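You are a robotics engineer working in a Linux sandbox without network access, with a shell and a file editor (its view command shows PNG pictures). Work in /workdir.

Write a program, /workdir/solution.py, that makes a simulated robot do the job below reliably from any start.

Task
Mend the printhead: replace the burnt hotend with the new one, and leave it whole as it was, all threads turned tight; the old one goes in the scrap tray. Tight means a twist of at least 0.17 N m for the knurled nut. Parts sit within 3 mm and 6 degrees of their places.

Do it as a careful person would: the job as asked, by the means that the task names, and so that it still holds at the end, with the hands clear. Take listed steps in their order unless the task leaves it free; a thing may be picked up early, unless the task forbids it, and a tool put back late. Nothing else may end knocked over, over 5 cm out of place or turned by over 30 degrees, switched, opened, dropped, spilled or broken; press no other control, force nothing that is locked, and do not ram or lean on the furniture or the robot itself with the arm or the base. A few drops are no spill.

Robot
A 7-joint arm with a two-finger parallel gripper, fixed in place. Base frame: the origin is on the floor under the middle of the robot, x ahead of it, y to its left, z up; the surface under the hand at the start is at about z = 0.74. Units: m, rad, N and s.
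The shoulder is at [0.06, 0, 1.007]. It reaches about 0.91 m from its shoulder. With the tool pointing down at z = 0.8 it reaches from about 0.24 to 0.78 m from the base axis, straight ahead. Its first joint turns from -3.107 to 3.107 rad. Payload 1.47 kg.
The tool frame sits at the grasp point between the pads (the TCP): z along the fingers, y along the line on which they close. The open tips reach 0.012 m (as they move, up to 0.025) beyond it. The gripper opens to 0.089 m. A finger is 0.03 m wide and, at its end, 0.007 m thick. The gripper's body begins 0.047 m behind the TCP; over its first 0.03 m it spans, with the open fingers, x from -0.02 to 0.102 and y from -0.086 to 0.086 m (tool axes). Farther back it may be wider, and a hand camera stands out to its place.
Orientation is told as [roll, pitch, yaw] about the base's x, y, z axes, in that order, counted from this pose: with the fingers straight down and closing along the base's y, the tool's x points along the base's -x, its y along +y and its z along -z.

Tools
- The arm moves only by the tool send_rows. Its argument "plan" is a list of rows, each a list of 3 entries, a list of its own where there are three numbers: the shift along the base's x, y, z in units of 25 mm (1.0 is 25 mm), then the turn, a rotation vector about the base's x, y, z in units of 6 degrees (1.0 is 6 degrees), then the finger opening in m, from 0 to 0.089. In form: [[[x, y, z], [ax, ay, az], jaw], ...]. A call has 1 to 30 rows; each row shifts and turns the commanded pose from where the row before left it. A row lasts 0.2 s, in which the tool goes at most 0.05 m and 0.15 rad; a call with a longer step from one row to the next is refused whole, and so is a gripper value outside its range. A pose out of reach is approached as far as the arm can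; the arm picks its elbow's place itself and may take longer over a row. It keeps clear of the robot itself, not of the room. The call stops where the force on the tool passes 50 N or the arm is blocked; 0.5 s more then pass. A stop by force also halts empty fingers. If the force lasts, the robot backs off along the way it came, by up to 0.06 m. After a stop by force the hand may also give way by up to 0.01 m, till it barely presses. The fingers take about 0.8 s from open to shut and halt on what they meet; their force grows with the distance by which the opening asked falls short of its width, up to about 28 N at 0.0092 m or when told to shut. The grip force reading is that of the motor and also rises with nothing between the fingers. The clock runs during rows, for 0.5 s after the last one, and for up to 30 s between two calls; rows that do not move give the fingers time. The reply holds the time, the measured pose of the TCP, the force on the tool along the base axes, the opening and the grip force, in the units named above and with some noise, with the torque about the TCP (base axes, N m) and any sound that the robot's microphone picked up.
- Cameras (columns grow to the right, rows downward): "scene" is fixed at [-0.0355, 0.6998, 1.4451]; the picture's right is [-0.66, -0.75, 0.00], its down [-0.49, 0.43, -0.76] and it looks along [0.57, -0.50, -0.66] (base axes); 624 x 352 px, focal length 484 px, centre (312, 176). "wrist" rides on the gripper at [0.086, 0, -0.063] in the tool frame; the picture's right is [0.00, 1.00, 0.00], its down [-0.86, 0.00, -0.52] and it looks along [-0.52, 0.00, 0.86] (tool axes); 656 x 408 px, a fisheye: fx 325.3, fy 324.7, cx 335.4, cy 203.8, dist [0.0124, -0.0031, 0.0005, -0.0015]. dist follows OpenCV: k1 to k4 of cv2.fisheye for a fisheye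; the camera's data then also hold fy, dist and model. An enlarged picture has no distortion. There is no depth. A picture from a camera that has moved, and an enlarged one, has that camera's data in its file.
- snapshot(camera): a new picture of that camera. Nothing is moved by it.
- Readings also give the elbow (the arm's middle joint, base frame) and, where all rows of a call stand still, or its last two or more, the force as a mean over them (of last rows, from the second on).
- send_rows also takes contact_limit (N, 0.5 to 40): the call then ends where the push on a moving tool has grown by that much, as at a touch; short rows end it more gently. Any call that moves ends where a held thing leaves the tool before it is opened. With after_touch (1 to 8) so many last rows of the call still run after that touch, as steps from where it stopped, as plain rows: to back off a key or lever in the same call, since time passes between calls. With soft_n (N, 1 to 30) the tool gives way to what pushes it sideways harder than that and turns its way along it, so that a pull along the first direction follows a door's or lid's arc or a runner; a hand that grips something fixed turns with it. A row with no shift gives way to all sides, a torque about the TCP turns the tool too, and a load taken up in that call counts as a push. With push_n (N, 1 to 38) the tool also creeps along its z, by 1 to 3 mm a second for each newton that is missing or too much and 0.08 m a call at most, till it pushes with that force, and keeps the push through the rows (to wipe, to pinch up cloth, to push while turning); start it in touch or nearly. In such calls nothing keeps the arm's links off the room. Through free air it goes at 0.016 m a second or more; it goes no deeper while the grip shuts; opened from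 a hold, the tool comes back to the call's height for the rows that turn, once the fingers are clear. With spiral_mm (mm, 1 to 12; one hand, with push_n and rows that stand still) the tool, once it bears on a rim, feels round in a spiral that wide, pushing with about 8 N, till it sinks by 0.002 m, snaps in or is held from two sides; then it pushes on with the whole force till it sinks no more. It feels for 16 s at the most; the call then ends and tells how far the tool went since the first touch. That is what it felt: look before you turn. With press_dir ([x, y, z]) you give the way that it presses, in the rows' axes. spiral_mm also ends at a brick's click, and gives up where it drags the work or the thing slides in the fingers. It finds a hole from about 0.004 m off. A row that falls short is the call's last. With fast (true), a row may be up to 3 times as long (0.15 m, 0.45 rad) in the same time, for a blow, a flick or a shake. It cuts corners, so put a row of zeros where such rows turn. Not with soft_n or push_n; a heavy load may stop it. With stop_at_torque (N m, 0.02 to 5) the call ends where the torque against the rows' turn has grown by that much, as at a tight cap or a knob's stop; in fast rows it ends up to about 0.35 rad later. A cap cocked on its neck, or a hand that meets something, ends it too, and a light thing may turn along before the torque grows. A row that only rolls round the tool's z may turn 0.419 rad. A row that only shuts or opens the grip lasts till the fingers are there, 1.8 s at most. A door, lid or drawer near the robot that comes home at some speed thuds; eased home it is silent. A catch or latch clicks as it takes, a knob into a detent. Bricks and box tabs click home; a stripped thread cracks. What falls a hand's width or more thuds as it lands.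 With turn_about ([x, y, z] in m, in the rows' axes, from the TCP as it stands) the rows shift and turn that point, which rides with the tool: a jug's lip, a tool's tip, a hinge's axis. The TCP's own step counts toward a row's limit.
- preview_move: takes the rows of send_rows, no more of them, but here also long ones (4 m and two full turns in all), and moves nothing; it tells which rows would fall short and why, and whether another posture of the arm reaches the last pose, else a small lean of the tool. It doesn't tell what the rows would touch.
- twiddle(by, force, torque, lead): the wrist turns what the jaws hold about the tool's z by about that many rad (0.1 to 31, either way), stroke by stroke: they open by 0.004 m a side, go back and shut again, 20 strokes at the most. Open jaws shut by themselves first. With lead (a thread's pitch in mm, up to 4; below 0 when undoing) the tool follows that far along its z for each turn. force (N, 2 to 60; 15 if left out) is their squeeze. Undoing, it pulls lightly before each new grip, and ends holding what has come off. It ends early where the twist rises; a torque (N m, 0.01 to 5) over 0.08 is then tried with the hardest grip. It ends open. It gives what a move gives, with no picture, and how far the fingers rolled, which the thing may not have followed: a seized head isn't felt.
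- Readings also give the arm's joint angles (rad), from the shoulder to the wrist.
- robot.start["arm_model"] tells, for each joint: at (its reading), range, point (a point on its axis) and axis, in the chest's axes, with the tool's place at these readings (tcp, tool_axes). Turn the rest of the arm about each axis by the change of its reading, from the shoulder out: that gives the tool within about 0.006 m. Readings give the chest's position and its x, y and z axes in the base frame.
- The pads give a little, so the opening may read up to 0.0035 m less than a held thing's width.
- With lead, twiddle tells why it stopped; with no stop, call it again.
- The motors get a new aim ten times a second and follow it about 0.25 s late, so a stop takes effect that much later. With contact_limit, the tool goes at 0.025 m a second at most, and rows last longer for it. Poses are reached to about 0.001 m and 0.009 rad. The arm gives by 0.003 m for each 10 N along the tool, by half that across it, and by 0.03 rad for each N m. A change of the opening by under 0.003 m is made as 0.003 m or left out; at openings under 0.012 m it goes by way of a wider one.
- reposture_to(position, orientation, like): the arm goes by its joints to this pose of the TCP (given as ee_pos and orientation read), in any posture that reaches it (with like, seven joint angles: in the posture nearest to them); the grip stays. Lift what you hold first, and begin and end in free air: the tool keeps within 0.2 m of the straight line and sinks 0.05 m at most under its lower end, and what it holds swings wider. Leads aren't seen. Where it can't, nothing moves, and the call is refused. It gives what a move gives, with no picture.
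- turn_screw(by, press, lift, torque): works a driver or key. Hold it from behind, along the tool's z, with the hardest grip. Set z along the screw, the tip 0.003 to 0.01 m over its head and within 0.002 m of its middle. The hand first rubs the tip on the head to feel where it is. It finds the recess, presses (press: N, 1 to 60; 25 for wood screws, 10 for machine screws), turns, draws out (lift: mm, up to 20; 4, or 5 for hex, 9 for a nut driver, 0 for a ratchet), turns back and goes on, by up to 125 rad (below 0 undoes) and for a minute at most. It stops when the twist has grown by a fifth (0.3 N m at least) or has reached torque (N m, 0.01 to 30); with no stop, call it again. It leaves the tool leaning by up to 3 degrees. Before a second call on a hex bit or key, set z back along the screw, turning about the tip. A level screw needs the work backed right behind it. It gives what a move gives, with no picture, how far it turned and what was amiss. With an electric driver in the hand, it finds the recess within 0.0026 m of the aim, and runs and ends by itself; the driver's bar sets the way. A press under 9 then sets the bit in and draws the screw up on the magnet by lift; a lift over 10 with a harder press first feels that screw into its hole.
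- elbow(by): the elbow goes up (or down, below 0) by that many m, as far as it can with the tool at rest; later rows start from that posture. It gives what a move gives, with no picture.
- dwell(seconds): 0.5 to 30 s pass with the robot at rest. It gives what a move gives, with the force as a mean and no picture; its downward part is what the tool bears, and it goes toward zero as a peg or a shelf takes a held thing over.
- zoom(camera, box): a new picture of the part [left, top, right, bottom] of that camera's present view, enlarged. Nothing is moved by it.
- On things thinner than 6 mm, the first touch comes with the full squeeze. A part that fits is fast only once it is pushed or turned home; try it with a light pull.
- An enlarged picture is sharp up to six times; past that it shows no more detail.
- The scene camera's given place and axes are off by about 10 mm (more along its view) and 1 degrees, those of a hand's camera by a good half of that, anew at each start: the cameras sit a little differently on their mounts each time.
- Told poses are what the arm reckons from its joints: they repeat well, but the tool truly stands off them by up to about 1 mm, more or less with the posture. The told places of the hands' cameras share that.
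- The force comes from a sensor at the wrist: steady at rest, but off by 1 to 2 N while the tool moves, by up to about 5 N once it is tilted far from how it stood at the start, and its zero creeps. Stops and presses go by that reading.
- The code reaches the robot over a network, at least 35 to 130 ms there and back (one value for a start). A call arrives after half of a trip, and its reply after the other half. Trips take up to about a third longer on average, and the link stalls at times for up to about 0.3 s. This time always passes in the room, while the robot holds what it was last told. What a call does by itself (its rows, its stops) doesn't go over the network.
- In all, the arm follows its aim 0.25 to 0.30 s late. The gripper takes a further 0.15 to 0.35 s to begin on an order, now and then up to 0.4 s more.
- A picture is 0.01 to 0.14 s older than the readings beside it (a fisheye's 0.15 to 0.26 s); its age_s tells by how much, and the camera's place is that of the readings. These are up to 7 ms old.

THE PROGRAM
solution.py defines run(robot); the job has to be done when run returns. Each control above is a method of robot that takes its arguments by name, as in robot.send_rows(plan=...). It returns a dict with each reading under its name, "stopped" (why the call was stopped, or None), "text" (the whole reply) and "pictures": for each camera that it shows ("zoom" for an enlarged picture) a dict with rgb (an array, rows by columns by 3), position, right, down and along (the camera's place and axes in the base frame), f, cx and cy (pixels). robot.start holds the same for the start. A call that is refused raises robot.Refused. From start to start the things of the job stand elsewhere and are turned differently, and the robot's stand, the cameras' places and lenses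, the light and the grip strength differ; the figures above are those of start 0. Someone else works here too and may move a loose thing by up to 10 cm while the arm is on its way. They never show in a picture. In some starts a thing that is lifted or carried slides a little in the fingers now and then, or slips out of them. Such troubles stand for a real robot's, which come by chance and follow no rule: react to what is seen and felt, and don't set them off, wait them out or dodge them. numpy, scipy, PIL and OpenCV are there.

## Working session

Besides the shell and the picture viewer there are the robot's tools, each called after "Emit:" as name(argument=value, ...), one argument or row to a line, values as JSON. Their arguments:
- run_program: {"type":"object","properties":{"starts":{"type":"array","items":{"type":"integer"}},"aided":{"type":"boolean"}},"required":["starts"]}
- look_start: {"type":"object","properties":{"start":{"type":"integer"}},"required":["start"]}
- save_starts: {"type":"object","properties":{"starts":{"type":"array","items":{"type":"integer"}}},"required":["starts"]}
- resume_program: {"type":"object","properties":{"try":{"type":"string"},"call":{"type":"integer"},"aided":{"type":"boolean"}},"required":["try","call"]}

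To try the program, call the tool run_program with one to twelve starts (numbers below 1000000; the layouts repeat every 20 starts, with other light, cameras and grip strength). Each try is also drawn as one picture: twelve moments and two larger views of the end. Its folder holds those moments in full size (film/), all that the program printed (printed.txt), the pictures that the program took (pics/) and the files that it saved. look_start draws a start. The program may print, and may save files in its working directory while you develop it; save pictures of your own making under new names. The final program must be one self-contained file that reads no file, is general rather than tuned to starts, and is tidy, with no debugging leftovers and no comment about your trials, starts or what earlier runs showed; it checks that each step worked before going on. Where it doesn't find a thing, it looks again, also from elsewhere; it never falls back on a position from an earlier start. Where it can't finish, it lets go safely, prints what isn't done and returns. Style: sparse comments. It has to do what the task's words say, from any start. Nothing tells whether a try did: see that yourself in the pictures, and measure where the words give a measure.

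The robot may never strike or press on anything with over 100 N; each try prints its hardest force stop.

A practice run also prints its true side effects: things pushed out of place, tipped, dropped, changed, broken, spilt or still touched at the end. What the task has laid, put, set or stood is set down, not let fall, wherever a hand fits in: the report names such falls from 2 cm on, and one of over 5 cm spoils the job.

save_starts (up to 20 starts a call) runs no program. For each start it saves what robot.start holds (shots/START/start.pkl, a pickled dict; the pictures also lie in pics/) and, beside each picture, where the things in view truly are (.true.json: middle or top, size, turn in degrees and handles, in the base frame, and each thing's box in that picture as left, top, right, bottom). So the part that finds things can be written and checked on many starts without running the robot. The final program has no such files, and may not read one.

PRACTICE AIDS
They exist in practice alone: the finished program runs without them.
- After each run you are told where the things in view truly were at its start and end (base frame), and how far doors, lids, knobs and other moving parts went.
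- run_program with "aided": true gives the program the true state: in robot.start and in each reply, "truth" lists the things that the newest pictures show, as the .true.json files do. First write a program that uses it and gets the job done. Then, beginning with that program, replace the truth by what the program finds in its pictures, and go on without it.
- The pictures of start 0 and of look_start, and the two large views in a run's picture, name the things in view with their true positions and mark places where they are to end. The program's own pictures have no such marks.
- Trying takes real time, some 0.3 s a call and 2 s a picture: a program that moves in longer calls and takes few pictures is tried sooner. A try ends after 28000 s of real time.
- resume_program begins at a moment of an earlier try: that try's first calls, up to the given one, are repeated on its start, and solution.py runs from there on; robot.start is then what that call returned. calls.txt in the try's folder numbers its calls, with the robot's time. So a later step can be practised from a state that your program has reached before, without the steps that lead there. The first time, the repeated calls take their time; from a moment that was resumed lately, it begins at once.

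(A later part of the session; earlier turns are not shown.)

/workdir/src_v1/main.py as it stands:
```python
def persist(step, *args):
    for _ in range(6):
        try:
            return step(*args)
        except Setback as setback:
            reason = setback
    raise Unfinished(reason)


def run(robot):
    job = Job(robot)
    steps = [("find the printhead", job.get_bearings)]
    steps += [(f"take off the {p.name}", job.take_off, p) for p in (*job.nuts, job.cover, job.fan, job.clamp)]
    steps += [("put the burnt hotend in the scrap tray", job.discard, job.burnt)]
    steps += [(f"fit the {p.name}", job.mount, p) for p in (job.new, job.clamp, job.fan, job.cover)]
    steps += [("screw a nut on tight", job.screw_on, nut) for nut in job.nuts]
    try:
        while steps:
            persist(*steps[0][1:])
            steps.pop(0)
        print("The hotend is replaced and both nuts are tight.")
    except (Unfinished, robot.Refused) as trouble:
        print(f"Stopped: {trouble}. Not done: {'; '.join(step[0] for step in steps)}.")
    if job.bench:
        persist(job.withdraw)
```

```bash
cd /workdir && cat src/job.py | sed -n 380,740p; cat src/main.py
```

```text
                return

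    def pick(self, thing):
        arm = self.arm
        self.approach(thing)
        arm.set_jaw(0)
        if thing.rolls and self.grip.width + 3 * MM < arm.width < BLOCK_DIAGONAL:
            self.roll_over(thing)
        if abs(arm.width - self.grip.width) > 3 * MM:
            self.misgrip(thing, f"the {thing.name} was not gripped well")
        self.bumps = []
        x, _, z = arm.pose.inv(thing.pose.p)
        self.held, self.in_hand = thing, Pose((x, self.grip.pose.inv.p[1], z), self.grip.pose.inv.R)
        arm.lift(6 * MM, 2 * MM)
        self.check_hold()

    def fetch(self, part):
        """Takes the part as its seat needs it, after laying it out anew as often as that takes."""
        for _ in range(7):
            if self.held:
                self.park()
            self.pick(part)
            if self.grip.use == "seat" and self.grip.squared(part.pose).tilt < 4 * DEG:
                return
        raise Setback(f"the {part.name} could not be taken the right way up")

    def check_hold(self):
        thing = self.held
        if thing and ("left the tool" in self.arm.stopped or self.arm.width < self.grip.width - 4 * MM):
            self.held, self.tried_places = None, []
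            thing.lose(self.arm.pose * self.in_hand)
            raise Setback(f"the {thing.name} slipped out of the fingers")

    def regard(self):
        """Measures how the held thing sits in the fingers."""
        shape, guess = self.held.shape, self.arm.pose * self.in_hand
        view = self.arm.zoom(guess(shape.middle), max(0.06, shape.radius + 0.015))
        tool, pivot = view.tool, at(z=18 * MM)
        tilts, shifts, spread = range(-12, 13, 3), grid(7 * MM, 0.7 * MM)[:, (0, 2, 1)], IN_HAND
        if self.held in self.nuts:
            # A nut is too small to tell its distance, so it is taken to slide straight down.
            tilts, shifts, spread = (0,), shifts[shifts[:, 0] == 0], NUT_IN_HAND
        poses = [tool * pivot * Pose(R=rot(y=a * DEG)) * pivot.inv * self.in_hand for a in tilts]
        pose, _ = best_shift(view, shape, poses, shifts @ tool.R.T, self.bodies())
        pose = refine([view], shape, pose, spread, self.bodies(), tool.R)
        if view.support(shape, pose, self.bodies()) > SURE:
            self.in_hand = tool.inv * pose
        return view

    # Putting down

    def touch_down(self, goal, beyond, force=2.5):
        """Lowers the held thing till it bears on something; tells how far above the goal that was."""
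        arm = self.arm
        arm.lift(goal.p[2] - beyond - arm.pose.p[2], MM, contact_limit=force)
        self.check_hold()
        return arm.pose.p[2] - goal.p[2]

    def let_go(self, pose):
        self.arm.set_jaw(self.grip.opening)
        self.held.pose, self.held, self.tried_places = pose, None, []
        self.arm.lift(HOVER, hold=1)

    def lay(self, target):
        goal = target * self.in_hand.inv
        self.arm.move(goal.raised(5 * MM), 4 * MM, contact_limit=5)
        self.check_hold()
        # With a spare grip, it is not known how the thing hangs.
        if self.touch_down(goal, 8 * MM) > (4 if self.grip.use == "seat" else 12) * MM:
            raise Setback(f"something is in the way of the {self.held.name}")
        self.let_go(self.held.levelled(target) if self.grip.use == "turn" else target)

    def free_place(self):
        """A pose on the bare mat at which the held thing can be left and taken up again."""
        thing, bench, home = self.held, self.bench, self.fixture.pose
        hands = [(finger_shape(round(t.grips[0].opening, 3)), t.grips[0].tool(t.pose))
                 for t in self.things if t.grips and t.pose and t is not thing]
        whole = [(t.shape, self.seat(t)) for t in (self.clamp, self.cover, *self.nuts)]
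        room, heights = bench.room(self.bodies() + hands), bench.heights(self.bodies() + whole)
        cells = bench.cells[::4, ::4][room[::4, ::4] > 0.02]
        far = np.linalg.norm(cells - home.p, axis=1) + sum(
            np.linalg.norm((cells - place)[:, :2], axis=1) < 0.04 for place in self.tried_places)
        fingers = self.in_hand.inv(finger_points(round(self.grip.opening, 3)))
        footprint = np.r_[box_points(thing.shape)[::3], fingers[::7]]
        rest, options = thing.resting(self.grip.then), []
        for turn in np.array((0, 180, 90, -90, 45, -45, 135, -135)) * DEG:
            pose = at(yaw=home.yaw + turn) * rest
            gaps = bench.read(room, cells[:, None] + pose(footprint)).min(1)
            costs = far + 10 * (0.02 - gaps).clip(0) + 0.1 * (turn != 0)
            options += [(costs[k], pose.shifted(cells[k])) for k in np.argsort(costs)[:300] if gaps[k] > 3 * MM]
        onward = [grip for grip in thing.grips if grip.use != "move" and grip.suits(rest)]
        for _, pose in sorted(options, key=lambda o: o[0]):
            if self.fits(pose * self.in_hand.inv, self.grip.opening, heights, ROOMY) and any(
                    self.fits(grip.tool(thing.levelled(pose)), grip.opening, heights, ROOMY) for grip in onward):
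                return pose
        raise Unfinished(f"there is no room for the {thing.name}")

    def park(self):
        thing = self.held
        for _ in range(4):
            target = self.free_place()
            self.tried_places.append(target.p)
            self.travel((target * self.in_hand.inv).raised(0.03))
            if self.grip.use == "seat":
                self.regard()
            self.bench.update(self.look(), self.bodies())
            if self.bench.read(self.bench.room(self.bodies()), target(box_points(thing.shape))).min() > 0:
                return self.lay(target)
        raise Setback(f"no bare place was found for the {thing.name}")

    def scrap(self):
        """Lays the held hotend in the tray, as near to its middle as the arm reaches."""
        tray, thing = self.tray, self.held
        if not tray.pose:
            self.locate(tray)
        heights = self.bench.heights(self.bodies())
        options = [(np.linalg.norm(shift) + 0.003 * abs(wrist_angle(pose * self.in_hand.inv)), pose)
                   for shift in grid(0.025, 0.005) for yaw in np.arange(24) * 15 * DEG
                   for pose in [tray.pose * at(*shift[:2], 4 * MM, yaw) * thing.resting()]]
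        walls = grow(heights, 6 * MM)
        for _, target in sorted(options, key=lambda o: o[0]):
            goal = target * self.in_hand.inv
            if self.bench.headroom(walls, target(box_points(thing.shape))) > -MM and self.fits(
                    goal, self.grip.opening, walls - MM):
                self.travel(goal.raised(0.035))
                self.regard()
                seen = self.sight(tray, tray.pose)
                if not seen or np.linalg.norm(seen.p - tray.pose.p) > 6 * MM:
                    raise Setback("the scrap tray has moved")
                return self.lay(target)
        self.park()
        raise Setback("the scrap tray is out of reach")

    def put_in(self):
        """Lowers the held part into its seat, a nut onto the start of its thread, and lets go."""
        arm, thing = self.arm, self.held
        heights = self.bench.heights(self.bodies())
        seats = thing.twins(self.seat(thing).raised(THREAD * (thing in self.nuts)))
        target = next((s for s in seats if self.fits(s * self.in_hand.inv, self.grip.opening, heights)), None)
        if not target:
            raise Setback(f"the {thing.name} cannot be put in as it is held")
        self.travel((target * self.in_hand.inv).raised(thing.entry + 8 * MM))
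        for attempt in range(6):
            seat = self.as_seen(self.regard(), self.clamp if thing is self.fan else self.fixture) * target
            gap = (self.tuck_in if thing is self.fan else self.lower_in)(seat, attempt)
            if gap < 1.5 * MM:
                return self.let_go(target)
            arm.lift(thing.entry + 4 * MM - gap, 3 * MM)
            self.check_hold()
        raise Setback(f"the {thing.name} did not go in")

    def as_seen(self, view, base):
        """The small shift and turn by which this picture shows the base off its known pose."""
        others = self.bodies(base) + self.load()
        pose = slide([view], base.shape, base.pose, others)
        return pose * base.pose.inv if view.support(base.shape, pose, others) > SURE else Pose()

    def lower_in(self, seat, attempt):
        """Straight down; tells how far above the seat the part came to rest."""
        arm, thing = self.arm, self.held
        goal = seat * self.in_hand.inv
        above = goal.shifted(seat.R @ NUDGES[attempt]).raised(thing.entry + 3 * MM)
        arm.move(above, 4 * MM)
        arm.settle(above)
        if self.touch_down(goal, 3 * MM, 4) > 1.5 * MM and thing is not self.new:
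            arm.call("send_rows", plan=[[[0, 0, 0], [0, 0, 0], 0.0]] * 3, push_n=8, spiral_mm=2)
            self.check_hold()
        return arm.pose.p[2] - goal.p[2]

    def tuck_in(self, seat, attempt):
        """One corner first, against the two walls there, then level; tells the gap that is left."""
        arm, tool = self.arm, self.in_hand.inv
        corner = (seat * at(yaw=PI / 4 + attempt * PI / 2)).R[:, 0]
        tilted = Pose(seat.p, rot(*np.cross((0, 0, 5 * DEG), corner)) @ seat.R)
        start, goal = tilted.shifted(-2.2 * MM * corner) * tool, seat * tool
        arm.move(start.raised(self.held.entry + 4 * MM), 4 * MM)
        self.touch_down(start, MM)
        arm.move(arm.aim.shifted(4.4 * MM * corner), MM)
        arm.move(goal.shifted(2 * MM * corner).raised(MM), 0.7 * MM, contact_limit=12)
        arm.move(goal.raised(arm.aim.p[2] - goal.p[2]), MM)
        return self.touch_down(goal, 3 * MM, 4)

    # Threads

    def nut_height(self, nut):
        """How far above its seat the nut is on its stud, or None if it is not there."""
        seat, others = self.seat(nut), self.bodies(nut)
        view = self.arm.zoom(seat((0, 0, 0.01)), 0.06)
        shifts = np.array([(x, y, z) for x, y, _ in grid(0.5 * MM, 0.5 * MM) for z in np.arange(-1, 13, 0.4) * MM])
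        pose, _ = best_shift(view, nut.shape, [seat], shifts, others)
        pose = refine([view], nut.shape, pose, ON_STUD, others)
        if view.support(nut.shape, pose, others) > SURE:
            nut.pose = seat.raised(pose.p[2] - seat.p[2])
            return pose.p[2] - seat.p[2]
        return None

    def arc(self, nut):
        """The headings between which the hand has room to turn the nut, in the tightening direction."""
        heights, arcs = self.bench.heights(self.bodies(nut)), []
        for side in (-1, 1):
            yaws = azimuth(nut.pose.p) - PI - side * np.arange(2.5, 0.05, -0.1)
            tools = [hand(*self.seat(nut)(nut.grips[0].pose.p), yaw) for yaw in yaws]
            room = np.minimum.accumulate([self.bench.headroom(heights, hand_points(tool, 0.036)) for tool in tools])
            free = yaws[room > min(0.03, room[8] - MM)]
            arcs.append((len(free) + room[len(free) - 1] if room[8] > 0.01 else 0, free.max(), free.min()))
        score, first, last = max(arcs)
        if not score:
            raise Unfinished("the hand has no room to turn a nut")
        return first, last

    def round_nut(self, nut, yaw):
        return hand(*nut.pose(nut.grips[0].pose.p), yaw)

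    def on_stud(self, nut):
        if not nut.pose:
            self.locate(nut)
        if np.linalg.norm(nut.pose.p - self.seat(nut).p) > 0.01:
            return False
        self.grip = nut.grips[0]
        self.travel(self.grip.tool(self.seat(nut), HOVER), self.grip.opening)
        return self.nut_height(nut) is not None

    def stroke(self, nut, start, end, step, torque=None):
        """Grips the nut and turns it from one heading to the other. False if the torque was reached."""
        arm, way = self.arm, np.sign(start - end)
        goal = self.round_nut(nut, start)
        arm.set_jaw(self.grip.opening)
        arm.roll(wrap(heading(arm.aim) - start + way * 0.8) - way * 0.8)
        arm.settle(goal, 0.7 * MM)
        idle = arm.now["ft_torque"][2]
        arm.set_jaw(0)
        if abs(arm.width - self.grip.width) > 2 * MM:
            arm.set_jaw(self.grip.opening)
            raise Setback("a nut is not on its stud")
        arm.lift(-way * 1.3 * MM)
        limit = {"stop_at_torque": max(0.1, torque + idle - arm.now["ft_torque"][2])} if torque else {}
        went = arm.roll(start - end, step, **limit)
        if not went and "torque" not in arm.stopped:
            arm.set_jaw(self.grip.opening)
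            raise Setback(f"the hand could not turn a nut: {arm.stopped}")
        turned = wrap(heading(arm.pose) - start + way * 0.8) - way * 0.8
        height = np.clip(nut.pose.p[2] - self.seat(nut).p[2] + turned / (2 * PI) * PITCH, 0, THREAD)
        nut.pose = self.seat(nut).raised(height)
        return went

    def step_round(self, nut, yaw):
        goal = self.round_nut(nut, yaw)
        self.travel(goal.raised(0.02), self.grip.opening)
        if not self.arm.move(goal, 4 * MM, contact_limit=6):
            raise Setback("the fingers met something at a nut")

    def unscrew(self, nut):
        """Ends with the nut in the fingers."""
        arm, (first, last) = self.arm, self.arc(nut)
        self.step_round(nut, last)
        for count in range(1, 60):
            self.stroke(nut, last, first, 0.4)
            if nut.pose.p[2] - self.seat(nut).p[2] > THREAD - 1.5 * MM:
                self.held, self.in_hand = nut, arm.pose.inv * nut.pose.raised(MM)
                if arm.lift(4 * MM, MM, contact_limit=4):
                    self.in_hand = self.grip.pose.inv
                    return self.check_hold()
                self.held = None
            if count % 6 == 0:
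                arm.set_jaw(self.grip.opening)
                self.nut_height(nut)
        arm.set_jaw(self.grip.opening)
        raise Setback("a nut did not come off")

    def tighten(self, nut):
        arm, (first, last) = self.arm, self.arc(nut)
        self.step_round(nut, first)
        torque = TIGHT
        for count in range(1, 60):
            near = nut.pose.p[2] - self.seat(nut).p[2] < 1.2 * MM
            free = self.stroke(nut, first, last, 0.12 if near else 0.4, SNUG)
            tight = not free and not self.stroke(nut, first, first - 0.7, 0.03, torque)
            if near and not free:
                # A weak grip may slip below the torque asked for.
                torque = max(LEAST_TIGHT, torque - 0.02)
            if tight or count % 6 == 0:
                arm.set_jaw(self.grip.opening)
                height = self.nut_height(nut)
                if tight and height is not None and height < 1.5 * MM:
                    return
                if tight:
                    raise Setback("a nut jams before it is home")
        arm.set_jaw(self.grip.opening)
        raise Setback("a nut did not get tight")

    # Steps; each can be begun again after a setback

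    def take_off(self, part):
        if not self.held:
            if part in self.nuts and self.on_stud(part):
                self.unscrew(part)
            else:
                self.pick(part)
        self.park()

    def discard(self, part):
        self.locate(self.tray)
        if not self.held:
            self.locate(part)
            # Even if it has fallen into the tray, it is set down properly where the hand fits in.
            if self.in_tray(part) and (self.setbacks > 2 or not self.best_grip(part, part.pose)):
                return
            self.fetch(part)
        self.scrap()
        self.locate(part)
        if not self.in_tray(part):
            raise Setback(f"the {part.name} is not in the tray")

    def in_tray(self, thing):
        return self.tray.pose and (np.abs(self.tray.pose.inv(thing.pose.p)[:2]) < (0.05, 0.04)).all()

    def mount(self, part):
        for _ in range(6):
            self.fetch(part)
            self.put_in()
            if self.sits_right(part):
                return
        raise Setback(f"the {part.name} does not sit right")

    def sits_right(self, part):
        """The hotend's roll is measured too, as it can roll in its cradle when it is let go."""
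        view, others = self.look(part.pose(part.shape.middle), 0.07), self.bodies(part)
        pose, _ = best_shift(view, part.shape, [part.pose], grid(1.5 * MM, 0.5 * MM), others)
        pose = refine([view], part.shape, pose, CRADLED if part.rolls else SEATED, others, pose.R)
        miss = part.pose.to(pose)
        return (view.support(part.shape, pose, others) > SURE and np.linalg.norm(miss[:3]) < 2.5 * MM
                and np.linalg.norm(miss[3:]) < (3.6 if part.rolls else 4.5) * DEG
                and (part.rolls or pose.tilt < 1.8 * DEG))

    def screw_on(self, nut):
        if self.held or not self.on_stud(nut):
            self.fetch(nut)
            self.put_in()
            if self.nut_height(nut) is None:
                raise Setback("a nut did not stay on its stud")
        self.tighten(nut)

    def withdraw(self):
        """Sets down whatever is held and takes the hand away."""
        arm = self.arm
        with suppress(Setback, Unfinished):
            if self.held:
                self.park()
        if self.held:
            arm.lift(TABLE - arm.aim.p[2], 3 * MM, contact_limit=3)
        if self.grip:
            arm.set_jaw(max(arm.jaw, self.grip.opening))
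        arm.lift(max(0.0, TABLE + 0.22 - arm.aim.p[2]), 0.015)
def run(robot):
    job = Job(robot)
    steps = [("find the printhead", job.get_bearings)]
    steps += [(f"take off the {p.name}", job.take_off, p) for p in (*job.nuts, job.cover, job.fan, job.clamp)]
    steps += [("put the burnt hotend in the scrap tray", job.discard, job.burnt)]
    steps += [(f"fit the {p.name}", job.mount, p) for p in (job.new, job.clamp, job.fan, job.cover)]
    steps += [(f"screw the {nut.name} on tight", job.screw_on, nut) for nut in job.nuts]
    try:
        while steps:
            job.persist(*steps[0][1:])
            steps.pop(0)
        print("The hotend is replaced and both nuts are tight.")
    except Unfinished as trouble:
        print(f"Stopped: {trouble}. Not done: {'; '.join(step[0] for step in steps)}.")
    with suppress(robot.Refused):
        job.withdraw()
```

```bash
cd /workdir && cat src/things.py; cat src/bench.py; cat t33.py; cat t32.py; ls runs/060_start1014 | head -40
```

```text
# Things

DOWN = np.diag([-1.0, 1.0, -1.0])


def hand(x, y, z, yaw=0.0, lean=0.0):
    """A pose of the tool; a lean lifts its camera."""
    return Pose((x, y, z), rot(z=yaw) @ DOWN @ rot(y=lean))


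class Grip:
    """The tool's pose in a thing's axes. Its use is to "seat" the thing, to "turn" it over or just to "move" it.

    The thing is taken with its axis `up` upward and laid down with `then` upward.
    """

    def __init__(self, use, cost, pose, width, up, then, rolls):
        self.use, self.cost, self.pose, self.width, self.up, self.then = use, cost, pose, width, up, then
        self.opening, self.rolls = width + 11 * MM, rolls
        # With its camera this low, a picture tells neither the thing's distance nor its tilt.
        self.edge_on = pose.R[:, 0] @ up < -0.3

    def squared(self, pose):
        """A thing that rolls about its y is gripped from above however it has rolled."""
        return pose * Pose(R=rot(y=np.arctan2(pose.R[2, 0], pose.R[2, 2]))) if self.rolls else pose

    def suits(self, pose):
        return self.squared(pose).R[2] @ self.up > np.cos(40 * DEG)

    def tool(self, pose, above=0.0):
        return self.squared(pose) * self.pose.shifted(above * self.up)

    def tips(self, pose):
        return self.tool(pose)([(0, side * self.opening / 2, tip_reach(self.opening)) for side in (-1, 1)])


class Thing:
    """Looks the same every 1/turns of a turn; seat is its place on the fixture, entry the way down to it."""

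    def __init__(self, name, shape, turns, seat=None, entry=0.0, rolls=False):
        self.name, self.shape, self.seat, self.entry, self.rolls = name, shape, seat, entry, rolls
        self.symmetries = [at(yaw=2 * PI * k / turns) for k in range(turns)]
        self.yaws = np.arange(0, 2 * PI / turns, 15 * DEG)
        self.ups, self.grips = [Z], []
        # Poses for which it is easily mistaken, and a shape from which only its colour tells it.
        self.aliases, self.double = [Pose(shape.middle, rot(x=PI)) * Pose(-shape.middle)], None
        self.pose = self.last = None
        self.searched = deque(maxlen=18)

    def lose(self, pose):
        """Its pose is no longer known; that one was the last."""
        self.pose, self.last = None, pose

    def twins(self, pose):
        return [pose * symmetry for symmetry in self.symmetries]

    def resting(self, up=Z):
        """Its pose on a floor through the origin, that axis upward."""
        return Pose((0, 0, -(self.shape.corners @ up).min()), righting(up))

    def levelled(self, pose):
        """The nearest pose in which it lies flat on the table."""
        up = max((s.R @ up for up in self.ups for s in self.symmetries), key=lambda up: pose.R[2] @ up)
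        R = righting(pose.R @ up) @ pose.R
        x, y, _ = pose(self.shape.middle) - R @ self.shape.middle
        return Pose((x, y, TABLE + self.resting(up).p[2]), R)

    def add_grip(self, use, cost, point, width, up=Z, side=-X, lean=0, turn=0, depth=4, along=0):
        """The tips go that deep past the point and the camera stands on that side; in mm and degrees."""
        reach, then = tip_reach(width * MM), np.cos(turn * DEG) * up + np.sin(turn * DEG) * side
        axes = np.c_[side, np.cross(side, up), -up] @ rot(y=lean * DEG)
        pose = Pose((point + along * side) * MM, axes) * at(z=depth * MM - reach)
        for axis, way in ((up, up), (then, side * (turn > 0))):
            clearance = (pose([(-0.0155, 0, reach), (0.0155, 0, reach)]) @ axis).min() + self.resting(axis).p[2]
            pose = pose.shifted(way * max(0, 2 * MM - clearance))
        x, _, z = pose.inv(np.array(point) * MM)
        bites = use != "move" or abs(x) < 13.5 * MM and z < reach + 1.5 * MM
        if bites and pose.inv(self.shape.corners)[:, 2].min() > -0.04:
            self.grips += [Grip(use, cost + abs(s.yaw), s * pose, width * MM, s.R @ up, s.R @ then, self.rolls)
                           for s in self.symmetries]

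    def add_spare_grips(self, point, size, falls=(), lean=30, turn=90):
        """For a thing that has fallen; falls pairs each axis that may then be up with the one to turn up next."""
        def add(use, cost, point, up, side, *posture):
            across = np.abs(np.cross(up, side))
            if across @ size < 70:
                point = point * (1 - across) + self.shape.middle / MM * across
                self.add_grip(use, cost + across @ size / 10, point, across @ size, up, side, *posture)

        for up, then in falls:
            self.ups.append(up)
            add("turn", 0, point, up, then, -lean, turn)
        sides, tips = (X, -X, Y, -Y, Z, -Z), (0, 15, -15, 30, -30)
        for up, side, along, depth, tip in product(self.ups, sides, (0, -7, 7), (4, 0), tips):
            if up @ side == 0:
                add("move", 60 + abs(along) + abs(tip) + 8 * (4 - depth), point, up, side, tip, 0, depth, along)


def make_things():
    cradle = at(0, -7.7 * MM, 29 * MM)
    nuts = [Thing(name, nut_shape(), 24, at(side * STUD_X * MM, 0, 66 * MM), 4.5 * MM)
            for name, side in (("right nut", 1), ("left nut", -1))]
    cover = Thing("fan cover", cover_shape(), 2, at(z=50 * MM), 27 * MM)
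    fan = Thing("fan", fan_shape(), 4, at(z=46 * MM), 4 * MM)
    clamp = Thing("clamp", clamp_shape(), 2, at(z=18 * MM), 59 * MM)
    burnt = Thing("burnt hotend", hotend_shape("dark", "other"), 1, cradle, rolls=True)
    new = Thing("new hotend", hotend_shape("blue", "other"), 1, cradle, 12 * MM, rolls=True)
    burnt.double, new.double = new.shape, burnt.shape
    for thing, height, width in [(nut, 8, 25) for nut in nuts] + [(cover, 8.6, 46), (fan, 11.2, 40), (clamp, 27.6, 46)]:
        for lean in (0, 15):
            thing.add_grip("seat", lean, (0, 0, height + lean / 10), width, lean=lean)
    for hotend, costs in ((burnt, (24, 12, 0)), (new, (0, 1, 2))):
        hotend.aliases = [at(y=(k * FIN_PITCH + 15.6 * flip) * MM, yaw=PI * flip)
                          for k in range(-2, 3) for flip in (0, 1)]
        # By the heater block, which squares it between the fingers.
        for lean, cost in zip((0, 10, 20), costs):
            hotend.add_grip("seat", cost, (0, -24, 0), 18, side=Y, lean=lean)
        for lean in (0, -10):
            hotend.add_grip("move", 45 - lean / 10, (0, -24, 0), 18, side=-Y, lean=lean)
        hotend.add_spare_grips(np.array((0, 8, 0)), (22, 61, 22))
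    flat, tall = [(-Z, X), (X, Z)], [(-Z, X), (X, Z), (Y, X)]
    for nut in nuts:
        nut.add_spare_grips(np.array((0, 0, 8.5)), (25, 25, 14), flat, 20, 75)
    cover.add_spare_grips(np.array((30, 8, 8)), (84, 46, 16), tall)
    fan.add_spare_grips(np.array((8, 0, 7.5)), (40, 40, 15), flat)
    clamp.add_spare_grips(np.array((30, 8, 16)), (84, 46, 32), tall)
    return nuts, cover, fan, clamp, burnt, new, Thing("scrap tray", tray_shape(), 2)
# The bench

CELL = 2 * MM
LEAFLET_SLOPE, LEAFLET_TOP, CLUTTER_TOP = 2.8, 0.275, 0.012


def patch(x0, x1, y0, y1, z, step):
    xs, ys = (np.linspace(a, b, int((b - a) / step) + 2) for a, b in ((x0, x1), (y0, y1)))
    return np.array([(x, y, z) for x in xs for y in ys])


@lru_cache(maxsize=None)
def finger_points(opening):
    """The undersides of the fingers, in the tool's axes."""
    boxes = [(pts.min(0), pts.max(0)) for pts in finger_shape(opening).hulls]
    return np.concatenate([patch(a[0], b[0], a[1], b[1], b[2], 3.5 * MM) for a, b in boxes])


@lru_cache(maxsize=None)
def body_points(opening):
    """The undersides of the gripper's body and its camera, in the tool's axes."""
    half = opening / 2 + 0.042
    return np.r_[patch(-0.02, 0.02, -half, half, -0.047, 5 * MM), patch(0.02, 0.102, -0.025, 0.025, -0.047, 5 * MM),
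                 patch(-0.04, 0.07, -0.05, 0.05, -0.077, 10 * MM), patch(-0.06, -0.04, -0.02, 0.02, -0.095, 10 * MM),
                 level(circle(0.06), -0.16)]


def hand_points(tool, opening):
    """The gripper's body and the wrist, whose housing bulges toward the robot, in base axes."""
    back = -at(yaw=azimuth(tool.p))(X)
    wrist = [tool(level(circle(r), z)) + (r - 0.05) * back for r, z in ((0.07, -0.2), (0.085, -0.247))]
    return np.concatenate([tool(body_points(opening)), *wrist])


def box_points(shape):
    """Points on the faces of the box round a shape."""
    low, high = shape.corners.min(0), shape.corners.max(0)
    pts = np.array(list(product(*(np.linspace(a, b, int((b - a) / (5 * MM)) + 2) for a, b in zip(low, high)))))
    return pts[((pts == low) | (pts == high)).any(1)]


def grow(cells, by):
    return cv2.dilate(cells, cv2.getStructuringElement(cv2.MORPH_ELLIPSE, (2 * round(by / CELL) + 1,) * 2))


class Bench:
    """Where the mat is bare and how high everything else stands, on cells in the fixture's axes."""

    def __init__(self, frame, views, bodies):
        self.frame = frame * at(-0.46, -0.3)
        v, u = np.mgrid[0:0.64:CELL, 0:0.92:CELL]
        self.cells = self.frame(np.stack([u, v, 0 * u], -1))
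        mat = sum(view.sample(view.colours["mat"], view.project(self.cells)) > 0.5 for view in views) > 0
        known = grow(self.relief(bodies), 6 * MM) > 0
        labels, _ = ndimage.label(ndimage.binary_opening(mat, iterations=2) | known)
        region = np.isin(labels, labels[known])
        self.bare = mat & region
        self.clutter = ndimage.binary_fill_holes(region) & ~region
        hull = cv2.convexHull(np.argwhere(region.T).astype(np.int32))
        self.off_mat = ndimage.distance_transform_edt(cv2.fillConvexPoly(np.ones(u.shape, np.uint8), hull, 0)) * CELL
        # Whatever lies behind the mat is taken for the leaflet, which leans back.
        seen = ndimage.binary_erosion(region.any(0), iterations=20)
        foot = np.interp(u[0], u[0, seen], (v * region).max(0)[seen])
        self.leaflet = ((v - ndimage.grey_closing(foot, 45)) * LEAFLET_SLOPE).clip(0, LEAFLET_TOP)

    def index(self, pts):
        return np.round(self.frame.inv(pts)[..., :2] / CELL).astype(np.int32)

    def read(self, cells, pts):
        ij = self.index(pts)
        return cells[ij[..., 1].clip(0, cells.shape[0] - 1), ij[..., 0].clip(0, cells.shape[1] - 1)]

    def relief(self, bodies, shorter=1.0):
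        """The heights of the bodies' solids, or of those that are shorter than that."""
        tops = np.zeros(self.cells.shape[:2], np.float32)
        hulls = [pose(pts) for shape, pose in bodies for pts in shape.hulls if np.ptp(pts[:, 2]) < shorter]
        for pts in sorted(hulls, key=lambda pts: pts[:, 2].max()):
            cv2.fillConvexPoly(tops, cv2.convexHull(self.index(pts)), float(pts[:, 2].max() - TABLE))
        return tops

    def heights(self, bodies, give=0.0):
        """The leaflet is taken to stand back by give."""
        clutter = ndimage.binary_opening(self.clutter, np.ones((6, 6)))
        tops = np.maximum(self.relief(bodies), np.maximum(self.leaflet - give * LEAFLET_SLOPE, clutter * CLUTTER_TOP))
        return tops.astype(np.float32) + TABLE

    def headroom(self, heights, pts):
        return (pts[:, 2] - self.read(heights, pts)).min()

    def room(self, bodies):
        """Each cell's distance from anything that is not bare mat."""
        return ndimage.distance_transform_edt(self.bare & (self.relief(bodies) == 0)) * CELL

    def seen(self, view, bodies):
        """The cells on which the picture shows mat, and those on which it shows neither mat nor a known body."""
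        px = view.project(self.cells)
        shown = view.inside(px, 6) & ~view.sample(view.silhouette(bodies), px)
        mat = view.sample(view.colours["mat"], px) > 0.5
        return shown & mat, ndimage.binary_opening(shown & ~mat, iterations=2)

    def update(self, view, bodies):
        mat, other = self.seen(view, bodies)
        taken, freed = other & self.bare, mat & (self.clutter | ndimage.binary_fill_holes(self.bare))
        self.bare = self.bare & ~taken | freed
        self.clutter = (self.clutter | taken) & ~freed & (grow(self.relief(bodies), 4 * MM) == 0)
from t32 import *
from fitview import fits
job=job_of('runs/051_start126/state_6.pkl'); st=pickle.load(open('runs/051_start126/state_6.pkl','rb'))
b=job.bench; v,u=np.mgrid[0:0.64:CELL,0:0.92:CELL]; b.cells=b.frame(np.stack([u,v,0*u],-1))
F=[f for f in fits('051_start126') if f['n'] in (362,372,375)]
t=job.burnt; t.pose=Pose(*F[0]['pose']); job.tried_places=[]
for f,(yaw,lean) in zip(F,((2.318,-.25),(-.794,-.26),(-.794,-.463))):
    tool=Pose(f['tcp'],rot(z=yaw)@rot(y=lean)@DOWN); ih=tool.inv*Pose(*f['pose'])
    g=min(t.grips,key=lambda g:np.linalg.norm(g.pose.inv.to(ih)*[50,50,50,1,1,1])) if f is F[0] else g
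    print(f['n'],g.use,g.cost,g.opening,(g.pose.inv.to(ih)*[1e3,1e3,1e3,57,57,57]).round(1))
    goal=at(0,0,TABLE)*t.resting(g.then)*ih.inv
    print('  fingers',(goal(finger_points(round(g.opening,3)))[:,2].min()-TABLE)*1e3,'body',(goal(body_points(round(g.opening,3)))[:,2].min()-TABLE)*1e3)
    job.held,job.grip,job.in_hand=t,g,ih
    try: print('  ',job.free_place().p)
    except Exception as e: print('  ',repr(e))
from t19 import *
# offline: which grips are chosen in saved states, old vs new rule
import types
def job_of(path):
    st=pickle.load(open(path,'rb')); job,_=setup(dict(poses=st['poses'],idx=1)); 
    for t,p in zip(job.things,st['poses']): t.pose=p and Pose(*p)
    b=job.bench; b.frame=Pose(*st['bench'][0]); b.bare,b.clutter,b.leaflet=st['bench'][1],st['bench'][2],st['bench'][3].astype(float)
    a=job.arm=Arm.__new__(Arm); a.shoulder=st['shoulder']; job.bumps=[]
    return job
if __name__=='__main__':
  for r in sorted(glob.glob('runs/045_start*')):
    out=[]
    for k,i in ((1,1),(2,2),(3,3),(4,4),(5,5),(6,6),(7,7),(8,5),(9,4),(10,3),(11,1),(12,2)):
        job=job_of(f'{r}/state_{k}.pkl'); t=job.things[i]; g=job.best_grip(t,t.pose); out.append(g and f"{g.use[0]}{np.arcsin(g.pose.R[2,0])/DEG:.0f}")
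    print(r[-2:],*out)
calls.txt
film
film.png
fits.pkl
log.txt
map1.png
map6.png
pics
printed.txt
solution.py
state_1.pkl
state_10.pkl
state_11.pkl
state_12.pkl
state_13.pkl
state_2.pkl
state_3.pkl
state_4.pkl
state_5.pkl
state_6.pkl
state_7.pkl
state_8.pkl
state_9.pkl
```

```bash
cd /workdir && cat src/arm.py; cat dev.py; cat full.py; cat stress.py; cat drop.py; cat e10.py
```

```text
# The arm

WRIST_RANGE = 2.75
ARM_LENGTH, HAND_LENGTH, WRIST_OFFSET = 0.649, 0.247, 0.076


def heading(tool):
    return Pose(R=tool.R @ DOWN).yaw


def wrist_angle(tool):
    """About where the last joint stands when the elbow is up."""
    return wrap(azimuth(tool.p) - heading(tool) - PI)


def leans_far(tool):
    return tool.R[2, 2] > -0.8


def leg(start, goal, step):
    """Poses from the start to the goal, turning the way that the last joint allows."""
    turn = wrap(heading(goal) - heading(start))
    wrist = wrist_angle(start) + wrap(azimuth(goal.p) - azimuth(start.p)) - turn
    if abs(wrist) > PI and abs(turn) > 0.2:
        turn += 2 * PI * np.sign(wrist)
    shift, lean = goal.p - start.p, rotvec(rot(z=-turn) @ goal.R @ start.R.T)
    n = int(max(np.linalg.norm(shift) / step, (abs(turn) + np.linalg.norm(lean)) / 0.14)) + 1
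    return [Pose(start.p + shift * k, rot(z=turn * k) @ rot(*lean * k) @ start.R) for k in np.arange(1, n + 1) / n]


class Arm:
    """Keeps the commanded pose (aim) and the last readings."""

    def __init__(self, robot):
        self.robot, self.now = robot, robot.start
        self.aim, self.jaw = self.pose, min(0.089, self.width)
        self.mount = Mount(robot.start["pictures"]["wrist"], self.pose)
        self.lens = View(robot.start["pictures"]["wrist"])
        self.shoulder = np.array(robot.start["chest position"]) + robot.start["arm_model"]["point"][1]

    @property
    def pose(self):
        return Pose(self.now["ee_pos"], Rotation.from_euler("xyz", self.now["orientation"]).as_matrix() @ DOWN)

    @property
    def width(self):
        return self.now["gripper_width"]

    @property
    def stopped(self):
        return self.now["stopped"] or ""

    @property
    def askew(self):
        """How far the elbow has drifted to the side, which takes room from the wrist."""
        return abs(self.now["joint angles"][2])

    def reaches(self, tool):
        d = self.shoulder - tool((0, 0, -HAND_LENGTH))
        along = d @ tool.R[:, 2]
        stretch = np.hypot(np.sqrt(d @ d - along ** 2) - WRIST_OFFSET, along)
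        # The hand can lean far only across the arm.
        least, most = (0.9, 2.3) if leans_far(tool) else (0, WRIST_RANGE)
        return (0.16 < stretch < ARM_LENGTH - 0.012 and np.hypot(*tool.p[:2]) > 0.28
                and least <= abs(wrist_angle(tool)) < most)

    def call(self, name, **args):
        """Runs one of the robot's own motions."""
        self.now = getattr(self.robot, name)(**args)
        self.aim = self.pose

    def line(self, goal, step):
        """Poses from the aim to the goal. The hand takes on and gives up a steep lean on the spot."""
        stops = [self.aim, goal]
        if np.linalg.norm(self.aim.to(goal)[3:]) > 0.5:
            stops[1:1] = [hand(*tool.p, heading(tool)) for tool in stops if leans_far(tool)]
        return [tool for a, b in zip(stops, stops[1:]) for tool in leg(a, b, step)]

    def follow(self, poses, hold=0, **limits):
        """True if the tool went all the way."""
        poses = poses + poses[-1:] * hold
        for k in range(0, len(poses), 30):
            part = poses[k:k + 30]
            steps = [a.to(b) for a, b in zip([self.aim] + part, part)]
            plan = [[(d[:3] / 0.025).tolist(), (d[3:] / (6 * DEG)).tolist(), float(self.jaw)] for d in steps]
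            self.now = self.robot.send_rows(plan=plan, **limits)
            if self.stopped or "out of reach" in self.now["text"]:
                self.aim = self.pose
                return False
            self.aim = part[-1]
        return True

    def move(self, goal, step=0.02, hold=0, **limits):
        return self.follow(self.line(goal, step), hold, **limits)

    def lift(self, dz, step=0.01, **limits):
        return self.move(self.aim.raised(dz), step, **limits)

    def roll(self, angle, step=0.4, **limits):
        n = int(abs(angle) / step) + 1
        return self.follow([self.aim * at(yaw=angle * k / n) for k in range(1, n + 1)], **limits)

    def set_jaw(self, opening):
        if opening != self.jaw:
            self.jaw = opening
            self.follow([self.aim])

    def settle(self, goal, within=0.25 * MM):
        """Shifts the aim until the measured pose is level with the goal."""
        for gain in (0.8, 0.6, 0.6, 0.5, 0.5):
            miss = self.pose.to(goal)
            if np.hypot(*miss[:2]) < within and abs(miss[2]) < MM and np.linalg.norm(miss[3:]) < within / 0.03:
                break
            self.move(self.aim.moved(miss * gain))

    def view(self, reply):
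        return View(next(iter(reply["pictures"].values())), self.mount, self.now["ee_pos"], self.width)

    def snapshot(self):
        return self.view(self.robot.snapshot(camera="wrist"))

    def zoom(self, point, radius):
        camera, lens = self.pose * self.mount.pose, self.lens
        half = np.clip(lens.pic["f"] * radius / np.linalg.norm(point - camera.p), 40, lens.h / 2 - 1)
        x, y = lens.project(point, camera).clip(half, (lens.w - half, lens.h - half))
        box = [int(v) for v in (x - half, y - half, x + half, y + half)]
        return self.view(self.robot.zoom(camera="wrist", box=box))
# ---- dev hooks
import pickle, time, traceback, os
np.set_printoptions(precision=4, suppress=True, linewidth=200)
LOG = []
def log(*a):
    with open('log.txt', 'a') as f: print(*a, file=f)
class Spy:
    def __init__(s, robot, n=0): s.r = robot; s.start = robot.start; s.Refused = robot.Refused; s.n = n; s.truth = {}
    def __getattr__(s, name):
        f = getattr(s.r, name)
        def g(**kw):
            try: r = f(**kw)
            except s.r.Refused as e:
                log('REFUSED', name, str(e)[:200]); raise
            s.n += 1
            for t in r.get('truth') or []:
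                if 'centre' in t: s.truth[t['name']] = t
            s.last_truth = r.get('truth') or getattr(s, 'last_truth', None)
            if 'ee_pos' in r:
                ex = [l[:110] for l in r['text'].split('\n') if l.split(':')[0] not in ('time','ee_pos','orientation','ft_force','ft_torque','gripper_width','grasp_force','joint angles','elbow','chest position','chest axes',"joints allow a turn about the tool's z of",'mean force')]
                a = {k: v for k, v in kw.items() if k != 'plan'}
                if 'plan' in kw: a['n'] = len(kw['plan']); a['d'] = (np.sum([p[0] for p in kw['plan']], 0) * 25).round(1).tolist()
                ex += [(t['centre'][2], t['yaw']) for t in r.get('truth') or [] if name == 'twiddle' and 'nut' in t['name']]
                log(f"  {s.n} {name if name != 'send_rows' else ''} {a} t{r['time']}", *[str(r[k]).replace(' ', '') for k in ('ee_pos', 'orientation', 'ft_force', 'gripper_width', 'grasp_force')], r['ft_torque'][2], 'j3,7', r['joint angles'][2], r['joint angles'][6], ex or '')
            return r
        return g
def mm(p): return (np.array(p) * 1e3).round(1).tolist()
def show(p): return None if p is None else f"{mm(p.p)} yaw {p.yaw / DEG:.1f} tilt {p.tilt / DEG:.1f}"
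JOB = None
_support = View.support
def support(view, shape, pose, others=()):
    s = _support(view, shape, pose, others)
    name = next((t.name for t in JOB.things if t.shape is shape), 'head')
    log(f"    fit#{JOB.robot.n} {name}{' (held)' if JOB.held and JOB.held.shape is shape else ''} support {s:.2f} {show(pose)}", 'fx', show(JOB.fixture.pose.inv * pose))
    pickle.dump(dict(key=[*view.pic['position'], view.pic['cx'], view.pic['cy'], view.pic['f']], n=JOB.robot.n, name=name, held=bool(JOB.held and JOB.held.shape is shape), pose=(pose.p, pose.R), tcp=view.tool.p, w=JOB.arm.width, s=s, told=(view.mount.told.p, view.mount.told.R), mount=(view.mount.pose.p, view.mount.pose.R), cast=view.mount.cast,
                     others=[(next(t.name for t in JOB.things if t.shape is sh), po.p, po.R) for sh, po in others]), open('fits.pkl', 'ab'))
    return s
View.support = support
def _note(cls):
    def init(self, msg): Exception.__init__(self, msg); log('!!', cls.__name__, msg); 'slipped' in str(msg) or EVENTS.append(str(msg)[:45])
    cls.__init__ = init
_note(Setback); _note(Unfinished)
def pk(p): return None if p is None else (p.p, p.R)
def up(p): return None if p is None else Pose(*p)
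def save(job, tag):
    a = job.arm; b = job.bench
    st = dict(n=job.robot.n, told=pk(a.mount.told), mount=pk(a.mount.pose), cast=a.mount.cast, aim=pk(a.aim), jaw=a.jaw, lens=a.lens.pic, shoulder=a.shoulder, now={k: v for k, v in a.now.items() if k != 'pictures'},
              poses=[pk(t.pose) for t in job.things], seats=[pk(t.seat) for t in job.things], bench=(pk(b.frame), b.bare, b.clutter, b.leaflet.astype(np.float16)),
              lastp=[pk(t.last) for t in job.things], held=job.held and job.things.index(job.held), in_hand=pk(job.in_hand), grip=job.held and job.held.grips.index(job.grip))
    pickle.dump(st, open(f'state_{tag}.pkl', 'wb')); log('== saved', tag, 'call', job.robot.n)
def restore(robot, path):
    global JOB
    st = pickle.load(open(path, 'rb')); spy = Spy(robot, st['n'])
    spy.start = dict(st['now'], pictures=dict(wrist=st['lens']), arm_model=dict(point=[0, np.zeros(3)]))
    JOB = job = globals().get("_Job", Job)(spy); a = job.arm
    a.mount.told, a.mount.pose, a.mount.cast, a.aim, a.jaw, a.shoulder = up(st['told']), up(st['mount']), st['cast'], up(st['aim']), st['jaw'], st['shoulder']
    for t, p, q in zip(job.things, st['poses'], st['seats']): t.pose, t.seat = up(p), up(q)
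    b = job.bench = Bench.__new__(Bench); b.frame = up(st['bench'][0]); b.bare, b.clutter, b.leaflet = st['bench'][1], st['bench'][2], st['bench'][3].astype(float)
    v, u = np.mgrid[0:0.64:CELL, 0:0.92:CELL]; b.cells = b.frame(np.stack([u, v, 0 * u], -1))
    b.off_mat = ndimage.distance_transform_edt(cv2.fillConvexPoly(np.ones(u.shape, np.uint8), cv2.convexHull(np.argwhere(b.bare.T).astype(np.int32)), 0)) * CELL
    if st['held']: job.held = job.things[st['held']]; job.grip = job.held.grips[st['grip']]
    for t, p in zip(job.things, st.get('lastp', [])): t.last = up(p)
    job.in_hand = up(st['in_hand'])
    return job
def fresh(robot):
    global JOB
    JOB = Job(Spy(robot)); return JOB
def mapimg(job, name):
    b = job.bench; h = b.heights(job.bodies()) - TABLE
    im = np.dstack([b.bare * 160, (h * 3000).clip(0, 255), b.clutter * 255]).astype(np.uint8)[::-1]
    cv2.imwrite(name, im)
EVENTS = []; NREC = [0]
NAMES = {'nut': 'knurled nut', 'left nut': 'knurled nut', 'right nut': 'knurled nut', 'fan cover': 'grey fan cover', 'fan': 'black fan', 'clamp': 'purple clamp'}
_identify = identify
def identify(views, thing, place, drop, others, seats):
    global support
    View.support = _support; t0 = time.time()
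    s, pose = _identify(views, thing, place, drop, others, seats)
    View.support = support
    job = JOB; found = pose; pose = pose or Pose(place); m = pose(thing.shape.middle)
    c = [x for x in getattr(job.robot, 'last_truth', None) or [] if x['name'] == NAMES.get(thing.name, thing.name) and 'centre' in x]
    c = min(c, key=lambda x: np.linalg.norm(np.array(x['centre']) - m)) if c else None
    err = np.abs(m - c['centre']).max() * 1e3 if c else -1
    log('IDENTIFY', thing.name, f'{s:.2f}', 'fx', show(job.fixture.pose.inv * pose), 'truth', c and (mm(job.fixture.pose.inv(c['centre'])), c['tilt']), f'err {err:.1f} {time.time() - t0:.0f}s')
    EVENTS.append(f"[{s:.2f} e{err:.0f} t{pose.tilt / DEG:.0f}/{c and c['tilt']}]")
    a = job.arm
    pickle.dump(dict(name=thing.name, last=place, truth=c, views=[(x.pic, x.tool.p, a.width) for x in views[:1] + views], mount=(pk(a.mount.told), pk(a.mount.pose), a.mount.cast), poses=[pk(x.pose) for x in job.things], idx=job.things.index(thing), frame=pk(job.bench.frame)), open(f'drop_{NREC[0]:02d}.pkl', 'wb')); NREC[0] += 1
    return s, found
_run, _Job, _persist = run, Job, Job.persist
def Job(robot):
    global JOB
    JOB = _Job(robot); return JOB
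COUNT = [0]; TRUE = {}
def persist(job, step, *args):
    log('=====', step.__name__, *[a.name for a in args])
    r = _persist(job, step, *args)
    COUNT[0] += 1; save(JOB, str(COUNT[0]))
    if COUNT[0] in (1, 6): mapimg(JOB, f'map{COUNT[0]}.png')
    if COUNT[0] in (1, 8, 9, 10, 11, 13):
        log('TRUE', COUNT[0], [(t['name'].split()[-1] if 'hotend' not in t['name'] else t['name'][:3], t['centre'], t['yaw'], t['tilt']) for t in job.robot.last_truth or [] if 'centre' in t])
    return r
_Job.persist = persist
def run(robot):
    import resource
    try: _run(Spy(robot))
    except Exception:
        log(traceback.format_exc()); print(traceback.format_exc()[-600:])
    log('MEM', resource.getrusage(0).ru_maxrss // 1024, 'CPU', round(time.process_time()))
# whole job with forced drops (build: dev.py drop.py full.py stress.py)
_pick = _Job.pick
DROPPED = set()
def pick(job, thing):
    _pick(job, thing); arm_drop(job, thing)
def arm_drop(job, thing):
    key = (COUNT[0], thing.name)
    if key not in DROPPED and RNG.random() < 0.35:
        DROPPED.add(key); job.robot.r.rows = int(RNG.integers(3, 26))
_Job.pick = pick
_unscrew = _Job.unscrew
def unscrew(job, nut):
    _unscrew(job, nut); arm_drop(job, nut)
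_Job.unscrew = unscrew
_let_go = _Job.let_go
def let_go(job, pose):
    job.robot.r.rows = None; _let_go(job, pose)
_Job.let_go = let_go
_run2 = run
def run(robot):
    global RNG
    RNG = np.random.default_rng(int(np.array(robot.start['pictures']['wrist']['rgb']).sum()))
    _run2(Dropper(robot))
class Dropper:
    """dev only: lets go of the held thing after so many rows"""
    def __init__(s, robot): s.r = robot; s.start = robot.start; s.Refused = robot.Refused; s.rows = None; s.extra = 0
    def __getattr__(s, name): return getattr(s.r, name)
    def send_rows(s, plan, **kw):
        if s.rows is None or not JOB.held or kw or len(plan) < 4: return s.r.send_rows(plan=plan, **kw)
        if s.rows >= len(plan) + 2:
            s.rows -= len(plan) + 2; return s.r.send_rows(plan=plan, **kw)
        k, s.rows = s.rows, None
        plan = plan + [[[0, 0, 0], [0, 0, 0], 0.0]] * 6
        w = min(0.089, JOB.arm.width + 0.008)
        plan = [[a, b, w if i >= k else 0.0] for i, (a, b, _) in enumerate(plan[:k + 4])][:30]
        r = s.r.send_rows(plan=plan)
        JOB.arm.jaw = w
        log('DROP', JOB.held.name, 'row', k, mm(JOB.fixture.pose.inv((JOB.arm.pose * JOB.in_hand).p)))
        r['stopped'] = 'the held thing left the tool'; return r
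# resume in mid-step: seed.txt = "RUN STATE LOSTTHING step:thing ..."
ARGS=open('/workdir/seed.txt').read().split()
def run(robot):
    job=restore(robot,f'/workdir/runs/{ARGS[0]}/state_{ARGS[1]}.pkl'); a=job.arm
    a.now=robot.start; a.aim=a.pose; a.jaw=min(.089,a.width)
    T=dict(nut=job.nuts[0],nut1=job.nuts[1],cover=job.cover,fan=job.fan,clamp=job.clamp,new=job.new,burnt=job.burnt)
    if ARGS[2] in T: T[ARGS[2]].lose(a.pose); job.grip=T[ARGS[2]].grips[0]
    for item in ARGS[3:]:
        step,name=item.split(':'); EVENTS.clear()
        try:
            log('=====',item); job.persist(getattr(job,step),T[name])
        except Exception as e:
            log(traceback.format_exc()); print(item,*EVENTS[:8],repr(e)); return
        print(item,*EVENTS,[t['tilt'] for t in job.robot.last_truth or [] if t['name']==NAMES.get(T[name].name,T[name].name) and 'tilt' in t])
    job.withdraw()
_pick=Job.pick
def pick(job,thing):
    _pick(job,thing); EVENTS.append(f'{job.grip.use[0]}{job.grip.cost:.0f}')
Job.pick=pick
```

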